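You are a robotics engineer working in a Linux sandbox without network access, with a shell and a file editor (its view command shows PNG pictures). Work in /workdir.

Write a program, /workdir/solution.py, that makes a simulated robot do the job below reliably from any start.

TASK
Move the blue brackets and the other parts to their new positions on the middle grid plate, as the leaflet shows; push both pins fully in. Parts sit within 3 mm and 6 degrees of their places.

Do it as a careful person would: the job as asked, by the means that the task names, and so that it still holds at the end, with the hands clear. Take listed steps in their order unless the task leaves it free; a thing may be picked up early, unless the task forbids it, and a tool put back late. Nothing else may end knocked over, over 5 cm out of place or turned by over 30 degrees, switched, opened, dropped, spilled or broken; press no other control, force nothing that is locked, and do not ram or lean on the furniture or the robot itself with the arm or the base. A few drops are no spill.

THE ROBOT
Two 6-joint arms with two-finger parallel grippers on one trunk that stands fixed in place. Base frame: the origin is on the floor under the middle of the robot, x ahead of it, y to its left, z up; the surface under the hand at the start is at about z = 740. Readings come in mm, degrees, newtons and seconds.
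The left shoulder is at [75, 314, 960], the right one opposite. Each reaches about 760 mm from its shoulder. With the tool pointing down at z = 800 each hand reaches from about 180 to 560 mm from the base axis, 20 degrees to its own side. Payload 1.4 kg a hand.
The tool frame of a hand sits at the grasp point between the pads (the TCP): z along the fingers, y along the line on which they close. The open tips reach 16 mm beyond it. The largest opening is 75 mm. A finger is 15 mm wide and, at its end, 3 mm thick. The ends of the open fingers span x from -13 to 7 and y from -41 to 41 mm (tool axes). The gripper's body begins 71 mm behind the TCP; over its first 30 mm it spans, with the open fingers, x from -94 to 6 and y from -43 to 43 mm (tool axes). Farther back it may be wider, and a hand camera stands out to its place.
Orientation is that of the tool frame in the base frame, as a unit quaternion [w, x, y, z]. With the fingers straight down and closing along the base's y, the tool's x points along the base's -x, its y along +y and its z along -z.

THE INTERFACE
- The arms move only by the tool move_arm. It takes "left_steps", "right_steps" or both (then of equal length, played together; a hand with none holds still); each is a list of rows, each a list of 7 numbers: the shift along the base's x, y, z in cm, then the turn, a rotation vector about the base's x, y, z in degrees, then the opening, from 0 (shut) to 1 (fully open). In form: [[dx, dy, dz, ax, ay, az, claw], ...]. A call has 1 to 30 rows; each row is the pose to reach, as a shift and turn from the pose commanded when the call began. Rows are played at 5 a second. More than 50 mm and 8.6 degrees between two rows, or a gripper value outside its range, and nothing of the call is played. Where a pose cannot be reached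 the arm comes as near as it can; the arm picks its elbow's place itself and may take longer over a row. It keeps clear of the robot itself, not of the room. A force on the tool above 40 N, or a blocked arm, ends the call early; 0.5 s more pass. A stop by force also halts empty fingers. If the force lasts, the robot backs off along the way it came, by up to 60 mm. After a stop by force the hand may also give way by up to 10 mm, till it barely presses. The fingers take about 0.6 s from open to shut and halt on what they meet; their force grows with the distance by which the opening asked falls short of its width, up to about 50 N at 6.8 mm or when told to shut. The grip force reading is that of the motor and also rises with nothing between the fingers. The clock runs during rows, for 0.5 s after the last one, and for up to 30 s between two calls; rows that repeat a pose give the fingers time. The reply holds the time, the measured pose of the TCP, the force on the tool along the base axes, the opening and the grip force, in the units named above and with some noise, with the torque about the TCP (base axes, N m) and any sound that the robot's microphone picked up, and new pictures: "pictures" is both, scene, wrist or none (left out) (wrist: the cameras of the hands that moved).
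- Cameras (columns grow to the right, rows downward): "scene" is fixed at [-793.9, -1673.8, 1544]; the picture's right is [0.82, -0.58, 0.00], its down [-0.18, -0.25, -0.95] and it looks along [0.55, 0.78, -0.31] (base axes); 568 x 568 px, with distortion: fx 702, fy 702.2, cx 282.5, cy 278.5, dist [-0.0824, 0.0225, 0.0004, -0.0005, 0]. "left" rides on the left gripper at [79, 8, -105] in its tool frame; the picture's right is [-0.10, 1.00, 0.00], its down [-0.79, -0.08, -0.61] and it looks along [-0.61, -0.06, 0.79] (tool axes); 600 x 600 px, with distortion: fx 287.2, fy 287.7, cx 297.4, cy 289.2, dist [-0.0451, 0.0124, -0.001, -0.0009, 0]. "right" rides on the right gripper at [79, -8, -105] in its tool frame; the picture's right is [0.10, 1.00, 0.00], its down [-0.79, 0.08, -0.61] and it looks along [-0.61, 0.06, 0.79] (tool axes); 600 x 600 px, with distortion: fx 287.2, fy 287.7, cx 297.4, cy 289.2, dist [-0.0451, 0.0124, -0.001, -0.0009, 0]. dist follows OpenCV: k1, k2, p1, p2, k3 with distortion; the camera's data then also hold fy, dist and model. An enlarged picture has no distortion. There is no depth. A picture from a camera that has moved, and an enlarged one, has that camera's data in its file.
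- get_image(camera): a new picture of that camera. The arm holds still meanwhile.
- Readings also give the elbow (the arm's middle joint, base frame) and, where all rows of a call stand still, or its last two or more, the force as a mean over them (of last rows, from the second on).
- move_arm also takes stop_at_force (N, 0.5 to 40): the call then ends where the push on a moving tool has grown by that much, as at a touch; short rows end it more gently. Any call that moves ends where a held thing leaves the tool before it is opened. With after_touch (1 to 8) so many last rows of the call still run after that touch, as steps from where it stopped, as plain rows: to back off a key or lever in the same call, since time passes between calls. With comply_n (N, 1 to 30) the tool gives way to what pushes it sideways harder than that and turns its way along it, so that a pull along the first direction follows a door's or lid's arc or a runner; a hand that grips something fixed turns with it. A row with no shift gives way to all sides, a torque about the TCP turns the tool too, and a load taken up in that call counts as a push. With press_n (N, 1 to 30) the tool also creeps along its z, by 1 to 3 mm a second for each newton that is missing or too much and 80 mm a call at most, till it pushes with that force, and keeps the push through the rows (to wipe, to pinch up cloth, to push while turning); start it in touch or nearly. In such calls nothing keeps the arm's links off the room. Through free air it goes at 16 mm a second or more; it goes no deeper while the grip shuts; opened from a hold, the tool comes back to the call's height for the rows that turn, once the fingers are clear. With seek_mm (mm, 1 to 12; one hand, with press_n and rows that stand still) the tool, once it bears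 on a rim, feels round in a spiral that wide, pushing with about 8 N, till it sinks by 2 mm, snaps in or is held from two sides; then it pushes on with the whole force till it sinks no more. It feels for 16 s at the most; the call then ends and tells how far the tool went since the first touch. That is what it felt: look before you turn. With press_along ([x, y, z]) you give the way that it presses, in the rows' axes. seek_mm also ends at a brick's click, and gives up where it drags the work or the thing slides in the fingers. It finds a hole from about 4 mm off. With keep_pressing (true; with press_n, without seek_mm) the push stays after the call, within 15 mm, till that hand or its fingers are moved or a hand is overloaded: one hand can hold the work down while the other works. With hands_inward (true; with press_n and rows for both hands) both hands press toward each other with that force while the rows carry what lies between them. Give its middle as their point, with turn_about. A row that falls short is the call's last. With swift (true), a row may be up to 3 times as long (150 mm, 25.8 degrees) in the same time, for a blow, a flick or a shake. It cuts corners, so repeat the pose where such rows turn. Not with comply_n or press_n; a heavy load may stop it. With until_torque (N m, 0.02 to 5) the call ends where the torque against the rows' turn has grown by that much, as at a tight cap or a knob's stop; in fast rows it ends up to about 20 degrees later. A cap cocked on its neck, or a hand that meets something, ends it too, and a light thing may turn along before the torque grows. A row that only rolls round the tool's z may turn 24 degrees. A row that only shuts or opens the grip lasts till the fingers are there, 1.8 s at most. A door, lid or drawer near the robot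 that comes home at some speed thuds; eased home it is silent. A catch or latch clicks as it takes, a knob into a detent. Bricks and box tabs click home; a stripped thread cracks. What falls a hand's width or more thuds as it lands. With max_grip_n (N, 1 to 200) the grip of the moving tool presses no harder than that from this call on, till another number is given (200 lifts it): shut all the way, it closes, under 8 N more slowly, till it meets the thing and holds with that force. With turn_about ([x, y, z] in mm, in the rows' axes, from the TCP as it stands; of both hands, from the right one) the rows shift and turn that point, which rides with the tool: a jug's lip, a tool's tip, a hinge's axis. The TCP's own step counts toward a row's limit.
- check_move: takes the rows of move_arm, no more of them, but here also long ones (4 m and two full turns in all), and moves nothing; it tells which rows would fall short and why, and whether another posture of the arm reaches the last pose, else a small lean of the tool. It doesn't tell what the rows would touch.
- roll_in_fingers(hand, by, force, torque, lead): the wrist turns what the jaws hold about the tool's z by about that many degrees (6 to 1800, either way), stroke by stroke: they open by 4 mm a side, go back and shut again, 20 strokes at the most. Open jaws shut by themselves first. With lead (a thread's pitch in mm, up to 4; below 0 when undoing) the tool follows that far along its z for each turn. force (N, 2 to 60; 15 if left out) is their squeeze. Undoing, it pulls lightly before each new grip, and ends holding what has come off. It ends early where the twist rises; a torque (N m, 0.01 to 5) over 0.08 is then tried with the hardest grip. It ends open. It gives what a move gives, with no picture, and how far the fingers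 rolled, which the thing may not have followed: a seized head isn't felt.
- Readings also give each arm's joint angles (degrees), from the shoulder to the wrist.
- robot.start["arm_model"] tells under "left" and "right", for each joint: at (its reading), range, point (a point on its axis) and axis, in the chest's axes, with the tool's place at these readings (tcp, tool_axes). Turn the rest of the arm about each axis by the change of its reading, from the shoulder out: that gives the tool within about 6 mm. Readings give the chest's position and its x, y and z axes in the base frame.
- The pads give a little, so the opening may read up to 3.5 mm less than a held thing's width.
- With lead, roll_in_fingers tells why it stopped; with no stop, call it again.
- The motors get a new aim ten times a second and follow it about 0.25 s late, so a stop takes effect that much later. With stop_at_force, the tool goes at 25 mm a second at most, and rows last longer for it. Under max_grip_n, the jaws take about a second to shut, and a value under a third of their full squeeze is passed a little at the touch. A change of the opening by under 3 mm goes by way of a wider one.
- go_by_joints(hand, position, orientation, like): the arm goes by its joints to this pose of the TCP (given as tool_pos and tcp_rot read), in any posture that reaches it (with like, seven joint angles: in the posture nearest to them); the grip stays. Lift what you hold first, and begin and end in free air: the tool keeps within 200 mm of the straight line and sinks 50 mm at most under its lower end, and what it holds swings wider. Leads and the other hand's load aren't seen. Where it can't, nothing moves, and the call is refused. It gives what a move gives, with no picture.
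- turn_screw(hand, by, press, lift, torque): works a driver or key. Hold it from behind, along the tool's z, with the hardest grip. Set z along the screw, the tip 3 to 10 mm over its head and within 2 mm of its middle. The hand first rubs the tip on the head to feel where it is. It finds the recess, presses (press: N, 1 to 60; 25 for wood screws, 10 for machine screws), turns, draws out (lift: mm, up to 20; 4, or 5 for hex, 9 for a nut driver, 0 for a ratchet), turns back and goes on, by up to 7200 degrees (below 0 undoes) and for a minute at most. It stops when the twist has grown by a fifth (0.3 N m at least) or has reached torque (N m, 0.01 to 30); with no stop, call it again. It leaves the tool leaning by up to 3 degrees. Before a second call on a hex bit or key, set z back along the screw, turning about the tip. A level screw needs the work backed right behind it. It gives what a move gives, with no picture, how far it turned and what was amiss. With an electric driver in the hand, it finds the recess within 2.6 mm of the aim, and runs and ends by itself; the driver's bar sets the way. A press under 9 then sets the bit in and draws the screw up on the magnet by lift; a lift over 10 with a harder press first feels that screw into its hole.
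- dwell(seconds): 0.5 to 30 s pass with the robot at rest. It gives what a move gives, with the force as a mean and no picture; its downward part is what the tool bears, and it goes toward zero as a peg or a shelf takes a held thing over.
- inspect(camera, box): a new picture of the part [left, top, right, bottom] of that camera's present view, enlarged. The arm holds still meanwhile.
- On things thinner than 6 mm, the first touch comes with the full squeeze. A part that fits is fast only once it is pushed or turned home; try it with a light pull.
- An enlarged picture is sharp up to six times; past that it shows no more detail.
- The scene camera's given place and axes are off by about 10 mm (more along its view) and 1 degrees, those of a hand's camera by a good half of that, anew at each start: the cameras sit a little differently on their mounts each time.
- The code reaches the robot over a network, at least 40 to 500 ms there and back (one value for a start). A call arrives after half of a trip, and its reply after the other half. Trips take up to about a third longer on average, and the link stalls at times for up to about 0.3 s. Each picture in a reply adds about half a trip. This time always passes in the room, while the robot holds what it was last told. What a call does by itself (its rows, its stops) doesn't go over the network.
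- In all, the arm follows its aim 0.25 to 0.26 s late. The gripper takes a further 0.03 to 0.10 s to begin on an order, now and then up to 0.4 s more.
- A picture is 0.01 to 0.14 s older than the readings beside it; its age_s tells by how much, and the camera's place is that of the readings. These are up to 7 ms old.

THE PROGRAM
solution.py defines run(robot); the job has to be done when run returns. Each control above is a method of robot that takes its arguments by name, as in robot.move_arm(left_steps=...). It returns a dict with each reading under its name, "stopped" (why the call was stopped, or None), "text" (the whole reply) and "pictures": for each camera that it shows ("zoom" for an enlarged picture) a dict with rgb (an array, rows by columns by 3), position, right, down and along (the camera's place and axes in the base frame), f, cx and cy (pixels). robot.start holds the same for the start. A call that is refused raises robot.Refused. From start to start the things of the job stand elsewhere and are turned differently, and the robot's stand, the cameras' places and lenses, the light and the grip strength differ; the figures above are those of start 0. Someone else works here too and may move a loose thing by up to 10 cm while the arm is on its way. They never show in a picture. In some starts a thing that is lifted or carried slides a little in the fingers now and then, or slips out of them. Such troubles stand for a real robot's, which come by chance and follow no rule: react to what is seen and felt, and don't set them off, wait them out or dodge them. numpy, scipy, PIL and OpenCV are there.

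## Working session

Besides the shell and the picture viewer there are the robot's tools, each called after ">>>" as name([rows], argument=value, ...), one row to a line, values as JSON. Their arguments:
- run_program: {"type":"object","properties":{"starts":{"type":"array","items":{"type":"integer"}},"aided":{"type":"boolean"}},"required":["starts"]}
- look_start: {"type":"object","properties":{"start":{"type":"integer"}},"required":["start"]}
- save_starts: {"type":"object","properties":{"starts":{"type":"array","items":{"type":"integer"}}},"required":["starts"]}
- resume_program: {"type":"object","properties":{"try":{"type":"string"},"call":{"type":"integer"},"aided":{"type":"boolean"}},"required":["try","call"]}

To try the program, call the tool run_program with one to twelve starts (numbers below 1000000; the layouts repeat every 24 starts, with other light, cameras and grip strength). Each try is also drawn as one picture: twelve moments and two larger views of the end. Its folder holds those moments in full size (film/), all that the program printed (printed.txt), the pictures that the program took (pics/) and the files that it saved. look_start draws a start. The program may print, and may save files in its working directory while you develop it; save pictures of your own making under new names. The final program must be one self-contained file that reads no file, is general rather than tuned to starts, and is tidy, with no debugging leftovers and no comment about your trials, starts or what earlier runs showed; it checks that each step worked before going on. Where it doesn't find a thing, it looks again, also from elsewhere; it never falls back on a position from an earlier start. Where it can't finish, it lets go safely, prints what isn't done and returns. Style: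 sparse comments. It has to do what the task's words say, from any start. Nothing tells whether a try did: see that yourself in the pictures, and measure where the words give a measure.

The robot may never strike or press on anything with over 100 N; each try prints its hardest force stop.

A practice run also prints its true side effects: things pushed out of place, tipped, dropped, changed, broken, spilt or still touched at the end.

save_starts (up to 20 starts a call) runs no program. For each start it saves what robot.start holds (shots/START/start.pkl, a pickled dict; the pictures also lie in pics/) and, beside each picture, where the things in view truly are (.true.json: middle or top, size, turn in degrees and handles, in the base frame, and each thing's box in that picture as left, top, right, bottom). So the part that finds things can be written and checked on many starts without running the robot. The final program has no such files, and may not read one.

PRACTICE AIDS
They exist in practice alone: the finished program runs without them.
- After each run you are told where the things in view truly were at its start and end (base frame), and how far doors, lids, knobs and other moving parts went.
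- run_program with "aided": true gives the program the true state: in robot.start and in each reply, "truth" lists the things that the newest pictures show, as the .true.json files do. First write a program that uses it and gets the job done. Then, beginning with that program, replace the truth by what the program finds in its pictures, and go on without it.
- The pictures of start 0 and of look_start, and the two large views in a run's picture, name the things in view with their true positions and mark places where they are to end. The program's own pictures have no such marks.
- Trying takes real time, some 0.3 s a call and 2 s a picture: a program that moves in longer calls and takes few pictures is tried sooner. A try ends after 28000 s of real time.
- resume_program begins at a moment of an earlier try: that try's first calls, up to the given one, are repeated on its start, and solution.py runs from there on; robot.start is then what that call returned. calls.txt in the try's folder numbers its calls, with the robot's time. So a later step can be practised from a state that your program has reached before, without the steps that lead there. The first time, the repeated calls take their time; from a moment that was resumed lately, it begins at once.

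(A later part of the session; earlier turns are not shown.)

```bash
cd /workdir && ls && wc -l src/* && cat src/a_head.py src/b_shapes.py src/c_view.py src/d_fit.py
```

```text
build.py
devlib.py
devtail.py
dims.py
exp1.py
fing.py
fix.pkl
kin.py
lab.py
lag.py
loc.pkl
mont.py
pics
runs
shots
solution.py
src
start0
t1.py
t10.py
t11.py
t12.py
t13.py
t14.py
t15.py
t16.py
t2.py
t3.py
t4.py
t5.py
t6.py
t7.py
t8.py
t9.py
vis0.py
   70 src/a_head.py
  117 src/b_shapes.py
   61 src/c_view.py
  139 src/d_fit.py
   88 src/e_models.py
  161 src/f_arm.py
   38 src/g_hand.py
  130 src/h_plan.py
  152 src/j_hands.py
  956 total
"""Rebuilds the test fixture on the middle grid plate, guided by the hand cameras.

Poses are 4x4 matrices in mm. The hole grids fix where a camera truly is; parts are
found by fitting their outlines to the edges in its picture.
"""
import itertools
from functools import cached_property, lru_cache

import cv2
import numpy as np
from scipy.spatial import ConvexHull
from scipy.spatial.transform import Rotation

PITCH = 50.0
TABLE = 740.0
EYE = 23.1
WIDEST = 75.0
PARKING = 3.0
LEAST_BEND = 20.0
JOINTS = [0, 1, 3, 4, 5, 6]
UP = np.array([0.0, 0.0, 1.0])


# ---------------------------------------------------------------- poses

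def pose(p=(0, 0, 0), turn=(0, 0, 0)):
    T = np.eye(4)
    T[:3, :3] = cv2.Rodrigues(np.radians(np.array(turn, float)))[0]
    T[:3, 3] = p
    return T


def inv(T):
    out = np.eye(4)
    out[:3, :3] = T[:3, :3].T
    out[:3, 3] = -T[:3, :3].T @ T[:3, 3]
    return out


def apply(T, P):
    return np.asarray(P, float) @ T[:3, :3].T + T[:3, 3]


def nudge(T, d):
    """Shifts by d[:3] and turns by d[3:] degrees about the pose's origin, in base axes."""
    out = pose(T[:3, 3] + d[:3], d[3:] if len(d) > 3 else (0, 0, 0))
    out[:3, :3] = out[:3, :3] @ T[:3, :3]
    return out


def gap(A, B):
    """The nudge that takes B to A."""
    turn = Rotation.from_matrix(A[:3, :3] @ B[:3, :3].T).as_rotvec(degrees=True)
    return np.r_[A[:3, 3] - B[:3, 3], turn]


def norm(v):
    return np.linalg.norm(v, axis=-1)


def unit(v):
    return v / np.maximum(norm(v), 1e-9)[..., None]


def spread(sigmas, T=None):
    """Covariance of a pose from its sigmas along T's axes, or along the base's."""
    A = np.kron(np.eye(2), np.eye(3) if T is None else T[:3, :3])
    return A @ np.diag(np.square(np.array(sigmas, float))) @ A.T


# ---------------------------------------------------------------- shapes

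def trace(ends, inner, eye, step):
    """Points along edges, their outward normals, and points that must be in sight for them."""
    run = ends[:, 1] - ends[:, 0]
    total = np.r_[0, np.cumsum(norm(run))]
    s = np.arange(step / 2, total[-1], step)
    i = np.searchsorted(total, s) - 1
    P = ends[i, 0] + unit(run[i]) * (s - total[i])[:, None]
    N = unit(np.cross(run[i], P - eye))
    N *= np.sign(((P - inner) * N).sum(1))[:, None]
    return P, N, P + 0.3 * N + 1.2 * unit(eye - P)


class Solid:
    """A convex piece: its face planes, and its edges with the two faces at each."""
    tone = 0

    def __init__(self, points, drawn=True):
        hull = ConvexHull(points)
        self.drawn = drawn
        self.points = hull.points[hull.vertices]
        self.centre = self.points.mean(0)
        self.radius = norm(self.points - self.centre).max()
        _, first, face = np.unique(np.round(hull.equations, 3) + 0.0, axis=0,
                                   return_index=True, return_inverse=True)
        face = face.ravel()
        self.planes = hull.equations[first]
        edges = np.array([(*np.delete(hull.simplices[i], k), face[i], face[j])
                          for i, row in enumerate(hull.neighbors) for k, j in enumerate(row)
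                          if face[i] < face[j]])
        self.ends = hull.points[edges[:, :2]]
        self.faces = edges[:, 2:]

    def depth(self, P):
        """Signed distance of points, below zero inside."""
        return (P @ self.planes[:, :3].T + self.planes[:, 3]).max(-1)

    def blocks(self, eye, P, grow):
        a = self.planes[:, :3] @ eye + self.planes[:, 3] - grow
        b = (P - eye) @ self.planes[:, :3].T
        b[np.abs(b) < 1e-9] = 1e-9
        t = -a / b
        enter = np.where(b < 0, t, 0).max(1)
        leave = np.where(b > 0, t, 1).min(1)
        return enter < np.minimum(leave, 1)

    def outline(self, eye, step):
        front = self.planes[:, :3] @ eye + self.planes[:, 3] > 0
        return trace(self.ends[front[self.faces[:, 0]] != front[self.faces[:, 1]]], self.centre, eye, step)


class Wire:
    """A run of edges that is always seen as a silhouette."""
    drawn, tone = True, 0

    def __init__(self, points):
        self.centre = points.mean(0)
        self.ends = np.stack([points[:-1], points[1:]], 1)

    def outline(self, eye, step):
        return trace(self.ends, self.centre, eye, step)


class Ring:
    """A disc or a chamfered bore in a face; tone is -1 if darker inside, 1 if lighter."""
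    drawn = True

    def __init__(self, centre, radius, tone=0, chamfer=0.0, axis=UP):
        self.centre, self.axis = np.array(centre, float), np.array(axis, float)
        self.radius, self.tone, self.chamfer = radius, tone, chamfer
        u = unit(np.cross(self.axis, (1.0, 0.1, 0.2)))
        self.plane = np.array([u, np.cross(self.axis, u)])

    def outline(self, eye, step):
        out = arc(1, int(np.clip(9 * self.radius / step, 6, 24))) @ self.plane
        sight = unit(eye - self.centre)
        rise = sight @ self.axis
        rim = self.centre + (self.radius + self.chamfer) * out
        P = np.where((out @ sight > rise)[:, None], rim, rim - self.chamfer * (out + self.axis))
        N = unit(np.cross(np.cross(self.axis, out), P - eye))
        N *= np.sign((N * out).sum(1))[:, None]
        seen = slice(None if rise > 0.3 else 0)
        return P[seen], N[seen], rim[seen] + 0.4 * self.axis


def bevel(profile, lo, hi, c):
    """A convex outline drawn out from lo to hi along z, with chamfered rims."""
    profile = np.array(profile, float)
    side = unit(np.roll(profile, -1, 0) - profile)
    out = np.c_[side[:, 1], -side[:, 0]]
    out *= np.sign(((profile - profile.mean(0)) * out).sum(1))[:, None]
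    both = out + np.roll(out, 1, 0)
    inner = profile - c * both / (both * out).sum(1)[:, None]
    return np.vstack([np.c_[ring, np.full(len(ring), z)] for ring, z in
                      ((inner, lo), (profile, lo + c), (profile, hi - c), (inner, hi))])


def arc(r, n=24, lo=0.0, hi=360.0):
    a = np.radians(np.linspace(lo, hi, n, endpoint=hi - lo < 360))
    return r * np.c_[np.cos(a), np.sin(a)]


def slab(length, width, lo, hi, corner=1.5, c=0.6):
    centres = np.array([(1, 1), (-1, 1), (-1, -1), (1, -1)]) * (length / 2 - corner, width / 2 - corner)
    profile = np.vstack([p + arc(corner, 3, 90 * k, 90 * k + 90) for k, p in enumerate(centres)])
    return bevel(profile, lo, hi, c)


def lathe(*radius_at_z, n=20):
    return np.vstack([np.c_[arc(r, n), np.full(n, z)] for r, z in radius_at_z])


def box(x, y, z):
    return np.array(list(itertools.product(x, y, z)), float)


# ---------------------------------------------------------------- pictures

class View:
    """One picture with its lens, and the pose from which it is believed to be taken."""

    def __init__(self, picture):
        self.rgb = np.asarray(picture["rgb"], np.float32)
        self.smooth = cv2.GaussianBlur(self.rgb, (0, 0), 0.6)
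        self.f = np.array([picture["f"], picture.get("fy", picture["f"])], float)
        self.c = np.array([picture["cx"], picture["cy"]], float)
        self.dist = np.array(picture.get("dist", np.zeros(5)), float)
        axes = np.array([picture["right"], picture["down"], picture["along"]], float).T
        self.read = pose(picture["position"])
        self.read[:3, :3] = Rotation.from_matrix(axes).as_matrix()
        self.T = self.read

    @cached_property
    def edge_distance(self):
        """For each of eight edge directions, how far every pixel is from such an edge."""
        lifted = cv2.GaussianBlur(np.sqrt(self.rgb + 6) * 160, (0, 0), 1.0)
        gx, gy = cv2.Sobel(lifted, -1, 1, 0), cv2.Sobel(lifted, -1, 0, 1)
        best = np.hypot(gx, gy).argmax(2)[..., None]
        gx, gy = (np.take_along_axis(g, best, 2)[..., 0] for g in (gx, gy))
        edges = cv2.Canny(gx.astype(np.int16), gy.astype(np.int16), 130, 230, L2gradient=True) > 0
        angle = np.arctan2(gy, gx) * 8 / np.pi
        return np.stack([cv2.distanceTransform(np.uint8(~edges | (np.abs((angle - k + 4) % 8 - 4) > 1.1)),
                                               cv2.DIST_L2, 3) for k in range(8)])

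    @property
    def eye(self):
        return self.T[:3, 3]

    def project(self, P):
        X = (P - self.eye) @ self.T[:3, :3]
        z = np.maximum(X[..., 2], 1e-3)
        x, y = np.clip(X[..., 0] / z, -2, 2), np.clip(X[..., 1] / z, -2, 2)
        k1, k2, p1, p2, k3 = self.dist
        r = x * x + y * y
        g = 1 + r * (k1 + r * (k2 + r * k3))
        return np.stack([x * g + 2 * p1 * x * y + p2 * (r + 2 * x * x),
                         y * g + p1 * (r + 2 * y * y) + 2 * p2 * x * y], -1) * self.f + self.c

    def inside(self, uv, margin=3):
        size = np.array(self.rgb.shape[1::-1])
        return ((uv > margin) & (uv < size - 1 - margin)).all(-1)

    def rays(self, uv):
        K = np.array([[self.f[0], 0, self.c[0]], [0, self.f[1], self.c[1]], [0, 0, 1]])
        xy = cv2.undistortPoints(np.array(uv, float).reshape(-1, 1, 2), K, self.dist).reshape(-1, 2)
        return unit(np.c_[xy, np.ones(len(xy))] @ self.T[:3, :3].T)

    def on_level(self, uv, z):
        rays = self.rays(uv)
        return self.eye + rays * ((z - self.eye[2]) / np.minimum(rays[:, 2], -0.02))[:, None]

    def sample(self, uv, image=None):
        uv = uv.astype(np.float32)
        return cv2.remap(self.smooth if image is None else image, uv[..., 0], uv[..., 1],
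                         cv2.INTER_LINEAR, borderMode=cv2.BORDER_REPLICATE)


# ---------------------------------------------------------------- fitting outlines to edges

class Thing:
    """A model (solids and rings) at a pose; grow widens what it is taken to hide."""

    def __init__(self, name, model, T, grow=0.0):
        self.name, self.model, self.T, self.grow = name, model, T, grow
        self.solids = [piece for piece in model if isinstance(piece, Solid)]

    def at(self, T):
        return Thing(self.name, self.model, T, self.grow)

    def hides(self, eye, P, grow):
        back = inv(self.T)
        eye, P = apply(back, eye), apply(back, P)
        sight = unit(P - eye)
        hidden = np.zeros(len(P), bool)
        for solid in self.solids:
            near = norm(np.cross(solid.centre - eye, sight)) < solid.radius + 2 * grow
            if near.any():
                hidden[near] |= solid.blocks(eye, P[near], grow)
        return hidden

    def depth(self, P, within=15.0):
        P = apply(inv(self.T), P)
        depth = np.full(len(P), within)
        for solid in self.solids:
            near = norm(P - solid.centre) < solid.radius + within
            if near.any():
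                depth[near] = np.minimum(depth[near], solid.depth(P[near]))
        return depth


class Outline:
    """The visible edge points of some things, and how a nudge about pivot moves them."""

    def __init__(self, view, things, others, pivot, step):
        rows, owners = [np.zeros((0, 10))], [np.zeros(0, int)]
        for k, thing in enumerate(things):
            eye = apply(inv(thing.T), view.eye)
            for piece in thing.model:
                if piece.drawn:
                    P, N, lit = piece.outline(eye, max(step * norm(piece.centre - eye) / view.f[0], 0.5))
                    rows.append(np.c_[apply(thing.T, P), N @ thing.T[:3, :3].T, apply(thing.T, lit),
                                      np.full(len(P), piece.tone)])
                    owners.append(np.full(len(P), k))
        rows, owners = np.vstack(rows), np.concatenate(owners)
        keep = view.inside(view.project(rows[:, :3]), 5) & ((rows[:, :3] - view.eye) @ view.T[:3, 2] > 25)
        for thing, grow in [(t, 0.0) for t in things] + [(t, t.grow) for t in others]:
            keep[keep] = ~thing.hides(view.eye, rows[keep, 6:9], grow)
        self.P, N, self.tone, self.owner = rows[keep, :3], rows[keep, 3:6], rows[keep, 9], owners[keep]
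        self.uv = view.project(self.P)
        by_shift = np.stack([view.project(self.P + 0.1 * e) - self.uv for e in np.eye(3)], -1) / 0.1
        self.motion = np.concatenate([by_shift, np.radians(np.cross((self.P - pivot)[:, None], by_shift))], -1)
        along = unit(np.einsum("nij,nj->ni", by_shift, np.cross(N, self.P - view.eye)))
        across = along[:, ::-1] * (1, -1)
        scale = np.einsum("ni,nij,nj->n", across, by_shift, N)
        self.normal, self.scale = across * np.sign(scale)[:, None], np.abs(scale)
        self.J = np.einsum("ni,nij->nj", self.normal, self.motion)

    def search(self, view, cov, centre):
        """Beam search for the nudge that lays the points on edges of their direction."""
        pick = np.linspace(0, len(self.uv) - 1, min(len(self.uv), 220)).astype(int)
        L = np.linalg.cholesky(cov + 1e-9 * np.eye(6))
        A = (self.motion[pick] @ L).reshape(-1, 6)
        _, reach, axes = np.linalg.svd(A, full_matrices=False)
        reach, L, A = reach / np.sqrt(len(pick)), L @ axes.T, (A @ axes.T).astype(np.float32)
        uv = (self.uv[pick] + self.motion[pick] @ centre).astype(np.float32)
        bins = np.round(np.arctan2(self.normal[pick, 1], self.normal[pick, 0]) * 8 / np.pi).astype(int) % 8
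        distance = view.edge_distance
        rng = np.random.default_rng(0)
        tolerance = np.clip(reach[0] / 5, 1.5, 7)
        z = 1.3 * rng.standard_normal((5000 if reach[0] > 10 else 1500, 6))
        while True:
            at = uv + (z.astype(np.float32) @ A.T).reshape(len(z), -1, 2) + 0.5
            d = distance[bins, at[..., 1].astype(int).clip(0, distance.shape[1] - 1),
                         at[..., 0].astype(int).clip(0, distance.shape[2] - 1)]
            score = (1 / (1 + (d / tolerance) ** 2)).mean(1) - 0.004 * (z ** 2).sum(1)
            if tolerance < 1.2:
                return centre + L @ z[score.argmax()]
            best = z[np.argsort(-score)[:40]]
            jitter = np.minimum(0.6 * tolerance / np.maximum(reach, 1e-6), 0.6)
            z = np.vstack([best, (best + jitter * rng.standard_normal((45, *best.shape))).reshape(-1, 6)])
            tolerance *= 0.72

    def measure(self, view, span):
        """Offset of the best edge along each normal in pixels, and its weight."""
        s = np.arange(-span - 1, span + 1.01, 0.5)
        line = self.uv[:, None] + s[:, None] * self.normal[:, None]
        side = 0.8 * self.normal[:, None, ::-1] * (1, -1)
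        profile = (view.sample(line - side) + view.sample(line) + view.sample(line + side)) / 3
        change = profile[:, 2:] - profile[:, :-2]
        strength = norm(change) * (self.tone[:, None] * change.sum(2) <= 0)
        a, b, c = strength[:, :-2], strength[:, 1:-1], strength[:, 2:]
        merit = b * ((b >= a) & (b > c)) * np.exp(-0.5 * (s[2:-2] / (0.7 * span)) ** 2)
        n, k = np.arange(len(merit)), merit.argmax(1)
        a, b, c = a[n, k], b[n, k], c[n, k]
        offset = s[2:-2][k] + 0.25 * (a - c) / np.minimum(a - 2 * b + c, -1e-6) * (merit[n, k] > 0)
        contrast = b / np.sqrt(profile.mean((1, 2)) + 6) * (merit[n, k] > 0)
        return offset, np.clip((contrast - 0.3) / 0.9, 0, 1)


class Fit:
    """Moves things as one body, within cov about pivot, till their outlines lie on edges."""

    def __init__(self, view, things, others, pivot, cov, step=5.0):
        self.move, self.support, self.info = np.eye(4), 0.0, np.zeros((6, 6))
        self.shares = np.zeros(len(things))
        self.cov, d = cov, np.zeros(6)
        prior, frame = np.linalg.inv(cov + 1e-9 * np.eye(6)), pose(pivot)
        left = cov
        for span in (None, None, 3.0, 2.0, 2.0):
            moved = [t.at(self.move @ t.T) for t in things]
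            outline = Outline(view, moved, others, pivot + d[:3], step)
            self.count = len(outline.uv)
            if self.count < 12:
                return
            if span is None:
                if np.einsum("ni,ij,nj->n", outline.J, left, outline.J).mean() < 1.5:
                    continue
                change, left = outline.search(view, left, np.zeros(6)), cov / 25
            else:
                offset, weight = outline.measure(view, span)
                sigma = np.hypot(0.3, 0.2 * outline.scale)
                change = np.zeros(6)
                for _ in range(5):
                    miss = (offset - outline.J @ change) / sigma
                    w = weight / sigma ** 2 / (1 + (miss / span) ** 2) ** 2 * min(1, (25 / self.count) ** 0.7)
                    self.info = outline.J.T * w @ outline.J
                    change = np.linalg.solve(self.info + prior, outline.J.T @ (w * offset) - prior @ d)
                hits = (weight > 0) & (np.abs(miss) < 2.8)
                self.support = hits.mean()
                self.shares = (np.bincount(outline.owner, hits, len(things))
                               / np.maximum(np.bincount(outline.owner, None, len(things)), 8))
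            d = gap(nudge(nudge(frame, d), change), frame)
            self.move = nudge(frame, d) @ inv(frame)
        self.nudge, self.cov = d, np.linalg.inv(self.info + prior)
```

```bash
cd /workdir && cat src/e_models.py src/f_arm.py
```

```text
# ---------------------------------------------------------------- the kit (origin at the seat, x along the part)

def grid(nx, ny):
    return box(np.arange(nx) - (nx - 1) / 2, np.arange(ny) - (ny - 1) / 2, [0]) * PITCH


def peg(x):
    return Solid(lathe((4, 0), (4, -7), (2.6, -10), n=12) + (x, 0, 0))


def plate_model(nx, ny):
    return [Solid(slab(nx * PITCH - 0.2, ny * PITCH - 0.2, -20, 0, 4, 0.8)),
            *(Ring(p, 4.2, -1, 1.2) for p in grid(nx, ny))]


def riser_model():
    return [Solid(slab(74, 28, 0, 20, 2)), peg(-25), peg(25), *(Ring((x, 0, 20), 4.1, -1, 1.2) for x in (-25, 25))]


def bracket_model():
    profile = np.vstack([[(-17, 7), (17, 7)], arc(14, 13, 5, 175) + (0, EYE)])
    lugs = [Solid(bevel(profile, y, y + 7, 0.5)[:, [0, 2, 1]]) for y in (-14, 7)]
    return [Solid(slab(70, 28, 0, 9, 2)), *lugs, peg(-25), peg(25), *(Ring((x, 0, 9.2), 4, 1) for x in (-25, 25))]


def pillar_model():
    return [Solid(lathe((9.4, 0), (10, 0.6), (10, 17.6), (9.4, 18.2), n=28)),
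            Solid(lathe((3, 17), (3, 24.5), (1.5, 27), n=12)), peg(0)]


def link_model():
    return [Solid(slab(180, 12, 0, 26, 0.8))]


def strip_model():
    return [Solid(slab(130, 50, 0, 6, 3, 0.4)), *(Ring((x, 0, 6), 3.6, 0, 1) for x in (-50, 50))]


def pin_model():
    """Its origin is under the head, and x runs to the tip."""
    return [Solid(lathe((7.3, -16), (8, -15.3), (8, -0.5), (7.5, 0))[:, [2, 0, 1]]),
            Solid(lathe((4, -1), (4, 31), (1.8, 38), n=12)[:, [2, 0, 1]])]


def cradle_model():
    rails = [Solid(box(x, y, (4, top)), drawn=False) for x, top in (((-4.5, 3.5), 19), ((17.5, 25.5), 23))
             for y in ((-45, -28.5), (-19.5, 19.5), (28.5, 45))]
    return [Solid(box((-28, 28), (-45, 45), (0, 6)), drawn=False), *rails]


def tool_turn(yaw, lean, tilt=0.0):
    """The tool pointing down, leaning toward yaw with its camera behind."""
    return pose(turn=(0, 0, yaw)) @ pose(turn=(tilt, 0, 0)) @ pose(turn=(0, 180 - lean, 0))


class Kind:
    """A sort of part: its shape, its width in the jaws, and the grasps that it allows.

    floor is how low the fingertips go on it, top where its sides end, lead the way out
    of its seat, and turns are the poses in which it is the same.
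    """

    def __init__(self, model, width, floor, top, lead, shifts=(0,), tilts=(0,), turns=((0, 0, 0), (0, 0, 180))):
        self.model, self.width, self.lead = model, width, np.array(lead, float)
        self.turns = [pose(turn=turn) for turn in turns]
        self.grasps = []
        for lean, shift, tilt in itertools.product(range(-35, 56, 5), shifts, tilts):
            G = tool_turn(0, lean, tilt)
            G[:3, 3] = (shift, 0, floor) - apply(G, (-1.5, 0, 10))
            G[2, 3] += floor - apply(G, box((-8.2, 5), (-width / 2, width / 2), [16]))[:, 2].min()
            G[:3, 3] -= G[:3, 1] * (G[:3, 1] @ (G[:3, 3] - (shift, 0, (floor + top) / 2)))
            cost = ((lean - 8) / 28) ** 2 + ((shift - shifts[0]) / 28) ** 2 + abs(tilt) / 4 + 2 * (tilt != 0)
            self.grasps.append((cost, G))
        self.grasps.sort(key=lambda grasp: grasp[0])
        self.points = np.vstack([np.linspace(a, b, int(norm(b - a) / 9) + 2) for piece in model
                                 if isinstance(piece, Solid) for a, b in piece.ends if norm(b - a) > 2.2])
        self.points = np.unique(np.round(self.points / 2) * 2, axis=0)


TILTS = (0, -7, 7, -11, 11, -15, 15)
RISER = Kind(riser_model(), 28, 5, 20, (0, 0, 10), (0, -12, 12), TILTS)
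BRACKET = Kind(bracket_model(), 28, 7, 30, (0, 0, 10))
PILLAR = Kind(pillar_model(), 20, 3.5, 18, (0, 0, 10), turns=[(0, 0, a) for a in range(0, 360, 15)])
LINK = Kind(link_model(), 12, 6, 26, (0, 0, 28), (0, -12, 12, -24, 24, -34, 34))
STRIP = Kind(strip_model(), 50, -6, 6, (0, 0, 9), (0, -15, 15, -30, 30, -45, 45), TILTS)
PIN = Kind(pin_model(), 16, -6.5, 6.5, (-38, 0, 0), (-10,), turns=[(a, 0, 0) for a in range(-40, 41, 10)])


# ---------------------------------------------------------------- the arms

class Chain:
    """Kinematics of one arm: a turret, three pitch joints and a two-axis wrist."""

    def __init__(self, start, hand):
        model = start["arm_model"][hand]
        chest = pose(start["chest position"])
        chest[:3, :3] = Rotation.from_matrix(np.array(start["chest axes"]).T).as_matrix()
        self.at, self.range = np.array(model["at"])[JOINTS], np.array(model["range"])[JOINTS]
        self.points = P = apply(chest, np.array(model["point"])[JOINTS])
        self.axes = unit(np.array(model["axis"])[JOINTS] @ chest[:3, :3].T)
        tool = pose(model["tcp"])
        tool[:3, :3] = Rotation.from_matrix(np.array(model["tool_axes"]).T).as_matrix()
        self.tool = chest @ tool
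        wrist = P[5] + self.axes[5] * ((P[4] - P[5]) @ self.axes[5])
        self.wrist = apply(inv(self.tool), wrist)
        self.shoulder = np.array([norm(P[1, :2] - P[0, :2]), P[1, 2]])
        self.links = norm(np.diff([P[1], P[2], P[3], wrist], axis=0))
        out = unit(P[1] - P[0]) * (1, 1, 0)
        side = np.cross(UP, out)
        self.sense = np.sign((self.axes * [UP, side, side, side, out, self.tool[:3, 2]]).sum(1))
        self.zero = np.zeros(6)
        self.zero = self.at - self.solve(self.tool)

    def forward(self, q):
        """The tool's pose, and the joints' points and axes."""
        T, points, axes = np.eye(4), [], []
        for point, axis, angle in zip(self.points, self.axes, q - self.at):
            points.append(apply(T, point))
            axes.append(T[:3, :3] @ axis)
            T = T @ pose(point, axis * angle) @ pose(-point)
        return T @ self.tool, np.array(points), np.array(axes)

    def solve(self, T, bend=0.0):
        """Joint angles with the elbow up; the tool is drawn in till the elbow has that bend."""
        wrist, x, z = apply(T, self.wrist), T[:3, 0], T[:3, 2]
        dx, dy = wrist[:2] - self.points[0, :2]
        out = np.array([dx, dy, 0]) / np.hypot(dx, dy)
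        side = np.array([-out[1], out[0], 0])
        hang = np.arctan2(z @ out, -z[2])
        upper, fore, last = self.links
        r = np.hypot(dx, dy) - last * np.sin(hang) - self.shoulder[0]
        h = wrist[2] + last * np.cos(hang) - self.shoulder[1]
        span = upper ** 2 + fore ** 2 + 2 * upper * fore * np.cos(np.radians(bend))
        r = min(r, np.sqrt(max(span - h * h, 0)))
        elbow = np.arccos(np.clip((r * r + h * h - upper ** 2 - fore ** 2) / (2 * upper * fore), -1, 1))
        pitch = np.arctan2(r, h) - np.arctan2(fore * np.sin(elbow), upper + fore * np.cos(elbow))
        axis = out * np.cos(hang) + UP * np.sin(hang)
        return self.zero + self.sense * np.degrees([
            np.arctan2(dy, dx), pitch, elbow, np.pi - hang - pitch - elbow,
            np.arcsin(np.clip(z @ side, -1, 1)), np.arctan2(axis @ T[:3, 1], -axis @ x)])

    def slack(self, q):
        """Degrees left to the nearest joint limit or to a nearly straight elbow."""
        return min((q - self.range[:, 0]).min(), (self.range[:, 1] - q).min(), (q[2] - self.zero[2] - LEAST_BEND) / 2)


class Arm:
    """One arm, with a Kalman filter on how its true pose differs from its readings.

    The state holds joint offsets, sag under gravity, shifts of the base and of the tool,
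    and a passing error per joint. Backlash is followed from the way each joint last turned.
    """
    SIGMA = np.r_[1.5, 1.5, 1.5, 2, 2, 2, [0.8] * 6, 7, 7, 5, 1.5, 1.5, 1.5, 0.4, 0.4, 0.4]
    PASSING = np.array([0.08, 0.08, 0.12, 0.25, 0.2, 0.15])
    BACKLASH = np.array([0.115, 0.04, 0, 0, 0.04, 0.03])

    def __init__(self, robot, hand):
        self.robot, self.hand, self.chain = robot, hand, Chain(robot.start, hand)
        self.state, self.cov = np.zeros(27), np.diag(np.r_[self.SIGMA, self.PASSING] ** 2)
        self.lash, self.q = np.zeros(6), self.chain.at
        self.take(robot.start)
        self.aim = self.home = self.read
        self.opening = WIDEST
        self.mount = inv(self.read) @ View(robot.start["pictures"][hand]).read
        self.mount_cov = spread([3, 3, 7, 0.4, 0.4, 0.4], self.mount)
        self.held = self.grip = None

    def take(self, reply):
        self.read = pose(reply[self.hand + "_tool_pos"])
        self.read[:3, :3] = Rotation.from_quat(np.roll(reply[self.hand + "_tcp_rot"], -1)).as_matrix()
        self.width = reply[self.hand + "_gripper_width"]
        self.force = np.array(reply[self.hand + "_contact_force"])
        q = self.chain.solve(self.read)
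        turned, self.q = q - self.q, q
        self.lash = np.clip(self.lash - turned, -self.BACKLASH, self.BACKLASH)
        kept = np.exp(-0.1 - norm(turned) / 25)
        fade = np.r_[np.ones(21), np.full(6, kept)]
        self.state *= fade
        self.cov = self.cov * np.outer(fade, fade) + np.diag(np.r_[np.zeros(21), self.PASSING ** 2 * (1 - kept ** 2)])

    def effect(self, q):
        """How the state shifts and turns the tool at these joint angles."""
        T, points, axes = self.chain.forward(q)
        J = np.vstack([np.radians(np.cross(axes, T[:3, 3] - points)).T, axes.T])
        lever = (axes * np.cross(UP, apply(T, (-40, 0, -90)) - points)).sum(1) / 400
        return np.hstack([J, J * lever, np.eye(6)[:, :3], np.kron(np.eye(2), T[:3, :3]), J])

    def error(self, q, lash=0.0):
        H = self.effect(q)
        return H @ self.state + H[:, :6] @ (lash + np.zeros(6))

    @property
    def T(self):
        return nudge(self.read, self.error(self.q, self.lash))

    @property
    def doubt(self):
        H = self.effect(self.q)
        return H @ self.cov @ H.T

    def learn(self, true, cov):
        """Takes in a tool pose that was fitted with self.doubt as its prior."""
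        H, doubt = self.effect(self.q), self.doubt
        gain = self.cov @ H.T @ np.linalg.inv(doubt)
        for _ in range(2):
            self.state += gain @ gap(true, self.T)
        self.cov -= gain @ (doubt - cov) @ gain.T

    def reading_for(self, T):
        read = T
        for _ in range(2):
            read = nudge(T, -self.error(self.chain.solve(read, LEAST_BEND / 2)))
        return read

    def play(self, aims, opening=None, picture=False, **options):
        """Plays commanded poses as rows; returns the reply of the last call."""
        self.opening = self.opening if opening is None else float(np.clip(opening, 0, WIDEST))
        for first in range(0, len(aims), 30):
            part = aims[first:first + 30]
            rows = [[*map(float, gap(aim, self.aim) * (0.1, 0.1, 0.1, 1, 1, 1)), self.opening / WIDEST] for aim in part]
            shown = "wrist" if picture and first + 30 >= len(aims) else "none"
            reply = self.robot.move_arm(**{self.hand + "_steps": rows}, pictures=shown, **options)
            self.take(reply)
            self.aim = part[-1]
            if reply["stopped"] or "out of reach" in reply["text"]:
                self.aim = self.read
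                break
        return reply

    def line(self, goal, step=8.0):
        d = gap(goal, self.aim)
        n = int(np.ceil(max(norm(d[:3]) / step, norm(d[3:]) / 4, 1)))
        return [nudge(self.aim, d * k / n) for k in range(1, n + 1)]

    def shift(self, d, step=8.0, **options):
        goal = nudge(self.aim, np.array(d, float))
        return self.play(self.line(goal, step) + [goal], **options)

    def move_to(self, T, step=8.0, **options):
        """A short straight move of the true tool to T."""
        return self.play(self.line(self.reading_for(T), step) + [self.reading_for(T)], **options)

    def correct(self, T, **options):
        return self.shift(gap(T, self.T), **options)

    def snap(self):
        return View(self.robot.get_image(camera=self.hand)["pictures"][self.hand])
```

```bash
cd /workdir && cat src/g_hand.py src/h_plan.py src/j_hands.py
```

```text
# ---------------------------------------------------------------- the gripper (tool axes)

FINGER = np.array([(16, -8.2, 3.2), (-8.3, -29, 7.4), (-34, -53, 18.1), (-47, -77, 25), (-56, -97, 30)])
FINGER_FRONT = 5.0


def finger_section(z, width, side):
    back, thick = (np.interp(-z, -FINGER[:, 0], FINGER[:, k]) for k in (1, 2))
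    return back, side * width / 2, side * (width / 2 + thick)


def finger_edges(width):
    return [Wire(np.array([(5, 18.1, -34), (5, 7.4, -8.3), (5, 3.2, 16), (5, -0.5, 16), (-8.1, 0, 16), (-43.6, 0, -34)])
                 * (1, side, 1) + (0, side * width / 2, 0)) for side in (-1, 1)]


@lru_cache(None)
def hand_model(width):
    def section(z, side):
        back, inner, outer = finger_section(z, width, side)
        return box((back, FINGER_FRONT), (inner, outer), [z])

    pieces = [np.vstack([section(a, side), section(b, side)]) for side in (-1, 1) for a, b in ((16, -8.3), (-8.3, -56))]
    pieces.append(box((-97, 9), (-max(46, width / 2 + 33), max(46, width / 2 + 33)), (-130, -51)))
    return [Solid(points, drawn=False) for points in pieces]


@lru_cache(None)
def hand_points(width):
    """Points on the fingers, the body and the camera, for clearance checks."""
    points = [box(np.linspace(-97, 7, 7), np.linspace(-1, 1, 7) * max(44, width / 2 + 31), (-55, -87)),
              box((73, 99), (-21, 0, 21), (-134, -106)), box((-75, -44, -13), (-30, 30), (-130, -200))]
    for z, side in itertools.product((16, 11, 5, -2, -9, -17, -25, -34, -47), (-1, 1)):
        back, inner, outer = finger_section(z, width, side)
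        points.append(box(np.linspace(back, FINGER_FRONT, int((FINGER_FRONT - back) / 9) + 2), (inner, outer), [z]))
    return np.vstack(points)


# ---------------------------------------------------------------- planning

class Part(Thing):
    """A part of the job. seated says that it sits in holes, so that its pose is exact."""

    def __init__(self, name, kind, T, seated=False):
        super().__init__(name, kind.model, T, 0.0 if seated else 1.0)
        self.kind, self.seated = kind, seated

    def put(self, T, seated=False):
        self.T, self.seated, self.grow = T, seated, 0.0 if seated else 1.0

    def nearest(self, T):
        """The pose equal to T that is turned least from the part's."""
        return min((T @ turn for turn in self.kind.turns), key=lambda option: norm(gap(option, self.T)[3:]))


def clearance(points, obstacles):
    return min(points[:, 2].min() - TABLE, *(thing.depth(points).min() for thing in obstacles))


def jaws_for(kind):
    return min(kind.width + 18, WIDEST)


def stance_cost(arm, tool, kind, away, obstacles):
    """How awkward it is to work at this tool pose and to leave it by the shift away."""
    ends = tool, nudge(tool, away)
    if min(arm.chain.slack(arm.chain.solve(T)) for T in ends) < -6:
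        return np.inf
    slack = min(arm.chain.slack(arm.chain.solve(arm.reading_for(T))) for T in ends)
    if slack < 0:
        return np.inf
    points = hand_points(jaws_for(kind))
    tips = apply(tool, points[points[:, 2] > -3])
    rest = apply(tool, points[points[:, 2] <= -3])
    room = min(clearance(tips, obstacles) + 1.5, clearance(rest, obstacles) - 1.5,
               clearance(apply(ends[1], points), obstacles))
    if room < 1:
        return np.inf
    return 3 * np.exp(-slack / 4) + 3 * np.exp(-(room - 1) / 1.5)


def way_in(kind, T):
    return T[:3, :3] @ (kind.lead + 10 * unit(kind.lead))


def best_stance(arm, kind, T, grasp, away, obstacles):
    """The cheapest of the part's equal poses for this grasp, with its cost."""
    options = [(T @ turn, 0.5 * (1 - (T @ turn)[2, 2] / max(T[2, 2], 0.5))) for turn in kind.turns]
    options.sort(key=lambda option: option[1] - min(arm.chain.slack(arm.chain.solve(option[0] @ grasp)), 25) / 100)
    return min(((stance_cost(arm, option @ grasp, kind, away, obstacles) + extra, option)
                for option, extra in options[:5]), key=lambda result: result[0])


class Planner:
    """Chooses the hand and grasp for a move, by way of a parking place if need be."""

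    def __init__(self, arms, part, obstacles):
        self.arms, self.part, self.obstacles, self.known = arms, part, obstacles, {}

    def stance(self, arm, k, T):
        key = arm.hand, k, T.tobytes()
            kind = self.part.kind
            away = 20 * UP if T is self.part.T else way_in(kind, T)
            self.known[key] = best_stance(arm, kind, T, kind.grasps[k][1], away, self.obstacles)

    def leg(self, source, goal, limit=12.0):
        """The cost, arm, grasp and source pose of the best move under limit, else None."""
        best = None
        for (k, (cost, grasp)), arm in itertools.product(enumerate(self.part.kind.grasps), self.arms):
            if cost < limit and cost + self.stance(arm, k, source)[0] < limit:
                total = cost + self.stance(arm, k, source)[0] + self.stance(arm, k, goal)[0]
                if total < limit:
                    limit, best = total, (total, arm, grasp, self.stance(arm, k, source)[1])
        return best

    def route(self, goal, stations):
        """The first leg toward goal and where that leg ends, else None."""
        direct = self.leg(self.part.T, goal)
        limit, best = (direct[0], (direct, goal)) if direct else (20.0, None)
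        for station in stations:
            second = self.leg(station, goal, min(limit - PARKING, 6.0))
            first = second and self.leg(self.part.T, station, limit - PARKING - second[0])
            if first:
                limit, best = first[0] + second[0] + PARKING, (first, station)
        return best


def joint_path(chain, knots):
    """Poses along straight runs in joint space that start and end gently."""
    poses = []
    for a, b in zip(knots, knots[1:]):
        probe = [chain.forward(a + (b - a) * t)[0] for t in np.linspace(0, 1, 7)]
        steps = np.array([gap(B, A) for A, B in zip(probe, probe[1:])])
        size = 6 * max(norm(steps[:, :3]).max() / 42, norm(steps[:, 3:]).max() / 7.5)
        if size > 0.02:
            t = np.linspace(0, np.pi, int(np.ceil(size * np.pi / 2)) + 2)[1:]
            poses += [chain.forward(a + (b - a) * s)[0] for s in (1 - np.cos(t)) / 2]
    return poses


def plan_travel(arm, goal, obstacles):
    """Commanded poses that take the tool to goal, over the obstacles."""
    chain, first, last = arm.chain, arm.aim, arm.reading_for(goal)
    points = hand_points(round(arm.opening if arm.held is None else arm.held.kind.width))
    if arm.held:
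        points = np.vstack([points, apply(arm.grip, arm.held.kind.points)])

    def joints(T, z=None):
        q = chain.solve(T) if z is None else chain.solve(nudge(T, UP * max(z - T[2, 3], 0)), LEAST_BEND + 6)
        return np.clip(q, chain.range[:, 0] + 1, chain.range[:, 1] - 1)

    def room(T):
        return clearance(apply(nudge(T, arm.error(chain.solve(T))), points), obstacles)

    ends = [(T[:3, 3], room(T)) for T in (first, last)]
    tried = []
    for level in (None, *np.arange(20, 181, 25) + min(first[2, 3], last[2, 3])):
        via = [] if level is None else [joints(first, level), joints(last, level)]
        poses = joint_path(chain, [joints(first), *via, joints(last)]) or [last]
        spare = min(room(T) - min(14, *(r - 1.5 + 0.2 * norm(T[:3, 3] - p) for p, r in ends)) for T in poses)
        if spare >= 0:
            return poses
        tried.append((spare, poses))
    return max(tried, key=lambda result: result[0])[1]


# ---------------------------------------------------------------- handling

class Trouble(Exception):
    """A step didn't work; the part is looked for and the step is tried again."""


class Hands:
    """Looking, picking and placing, on the scene that the bench holds."""

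    def __init__(self, robot):
        self.robot = robot
        self.arms = [Arm(robot, hand) for hand in ("left", "right")]
        self.plates, self.parts, self.fixtures = [], [], []

    def things(self, *without):
        return [t for t in self.plates + self.parts + self.fixtures if t not in without]

    def hand(self, arm):
        return Thing("hand", hand_model(round(arm.width)), arm.T, 2.0)

    def calibrate(self, arm, view):
        """Finds the camera's place on its hand from the open fingers."""
        view.T = arm.mount
        fit = Fit(view, [Thing("fingers", finger_edges(arm.width), np.eye(4))], [], view.eye, arm.mount_cov, 3)
        if fit.support > 0.7:
            arm.mount, arm.mount_cov = inv(fit.move) @ arm.mount, 1.5 * fit.cov
        return fit.support > 0.7

    def look(self, arm, reply=None, without=None):
        """A picture, placed by the plates and the seated parts in it."""
        view = View(reply["pictures"][arm.hand]) if reply and arm.hand in reply["pictures"] else arm.snap()
        view.T = arm.T @ arm.mount
        if arm.held:
            arm.held.put(arm.T @ arm.grip)
        marks = self.plates + [part for part in self.parts if part.seated and part is not without]
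        others = [self.hand(arm), *self.things(*marks)]
        for widen in (1, 12):
            fit = Fit(view, marks, others, arm.T[:3, 3], arm.doubt * widen, 7)
            if fit.count < 40 or fit.support > 0.65:
                break
        log('   look', arm.hand, fit.count, round(fit.support, 2), widen, gap(inv(fit.move) @ arm.T, arm.T))  #dev
        view.placed = fit.count >= 40 and fit.support > 0.55
        if view.placed:
            arm.cov[21:, 21:] *= widen
            arm.learn(inv(fit.move) @ arm.T, np.linalg.inv(fit.info + np.linalg.inv(arm.doubt)))
        view.T = arm.T @ arm.mount
        if arm.held:
            arm.held.put(arm.T @ arm.grip)
        return view

    def refit(self, arm, view, part, cov, pivot=None):
        pivot = part.T[:3, 3] if pivot is None else pivot
        return Fit(view, [part], [self.hand(arm), *self.things(part)], pivot, cov, 3)

    def see_held(self, arm, view):
        """Measures how the part lies in the fingers."""
        part, pad = arm.held, apply(arm.T, (-2, 0, 8))
        self.check_hold(arm)
        fit = self.refit(arm, view, part, spread([1.2, 0.6, 1.2, 1, 2, 0.8], arm.T), pad)
        if fit.support < 0.8:
            wide = self.refit(arm, view, part, spread([6, 1, 6, 5, 10, 2], arm.T), pad)
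            fit = wide if wide.support > fit.support + 0.08 else fit
        log('   held', part.name, fit.count, round(fit.support, 2), (fit.nudge.reshape(2, 3) @ arm.T[:3, :3]).ravel(), 'w', arm.width, 'F', arm.force)  #dev
        if fit.support > 0.4:
            part.put(fit.move @ part.T)
            arm.grip = inv(arm.T) @ part.T
        shot(self, arm, view)  #dev

    def check_hold(self, arm):
        if arm.width < arm.held.kind.width - 7:
            part, arm.held = arm.held, None
            raise Trouble(f"the {part.name} slipped out of the fingers")

    def travel(self, arm, goal, opening=None, picture=True):
        for other in self.arms:
            if other is not arm and norm(gap(other.aim, other.home)[:3]) > 30:
                other.play(plan_travel(other, other.home, self.things()))
        arm.opening = arm.opening if opening is None else opening
        for _ in range(3):
            poses = plan_travel(arm, goal, self.things(arm.held))
            reply = arm.play(poses + poses[-1:], picture=picture)
            if arm.held:
                self.check_hold(arm)
            if not reply["stopped"]:
                return reply
            log('   stopped', reply["stopped"])  #dev
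            arm.shift(15 * UP)
        raise Trouble("the arm is blocked on its way")

    def settle(self, arm, tool, within=1.2):
        for _ in range(3):
            if norm(gap(tool, arm.T)[:3]) < within:
                return
            arm.correct(tool, step=5)

    def pick(self, arm, part, grasp, T):
        kind = part.kind
        part.T = T
        view = self.look(arm, self.travel(arm, nudge(T @ grasp, 26 * UP), jaws_for(kind)))
        if not part.seated:
            fit = self.refit(arm, view, part, spread([4, 4, 1.5, 1, 1, 3]))
            log('   loose', fit.count, round(fit.support, 2), fit.nudge)  #dev
            if fit.support < 0.5:
                raise Trouble(f"the {part.name} is no longer where it was")
            part.put(fit.move @ part.T)
        shot(self, arm, view)  #dev
        tool = part.T @ grasp
        arm.correct(nudge(tool, 10 * UP))
        self.settle(arm, tool)
        log('   at grasp', gap(arm.T, tool), arm.force)  #dev
        view = self.look(arm, arm.play([arm.aim] * 5, opening=0, picture=True))
        log('   shut', gap(arm.T, tool), arm.force, arm.width)  #dev
        arm.held, arm.grip = part, inv(arm.T) @ part.T
        part.put(part.T)
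        self.see_held(arm, view)
        reply = arm.shift(20 * UP, step=4)
        log('   lifted', gap(arm.T, tool), arm.force, arm.width, reply["stopped"])  #dev
        self.check_hold(arm)

    def place(self, arm, goal):
        part = arm.held
        kind = part.kind
        cost, goal = best_stance(arm, kind, goal, inv(arm.grip), way_in(kind, goal), self.things(part))
        lead = goal[:3, :3] @ kind.lead
        out = unit(lead)

        def tool_at(distance):
            return nudge(goal, out * distance) @ inv(arm.grip)

        def watch(reply):
            self.see_held(arm, self.look(arm, reply))
            off = gap(part.T, goal)
            log('   off', off, reply["stopped"], 'lag', gap(arm.aim, arm.read)[:3])  #dev
            return off

        watch(self.travel(arm, tool_at(norm(lead) + 14)))
        for _ in range(3):
            watch(arm.correct(tool_at(norm(lead) + 3), step=4, picture=True))
            watch(arm.correct(tool_at(norm(lead) - 4), step=2.5, picture=True))
            off = watch(arm.correct(tool_at(-3), step=3, picture=True, stop_at_force=20))
            if off[:3] @ out < 1.5:
                break
            watch(arm.correct(tool_at(norm(lead) + 8), step=4, picture=True))
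        arm.play([arm.aim] * 3, opening=jaws_for(kind))
        arm.held = None
        view = self.look(arm, arm.shift(28 * UP, step=6, picture=True))
        fit = self.refit(arm, view, part, spread([2, 2, 2, 2, 2, 2]))
        log('   left at', round(fit.support, 2), gap(fit.move @ part.T, goal))  #dev
        part.put(goal, True)
        shot(self, arm, view)  #dev
```

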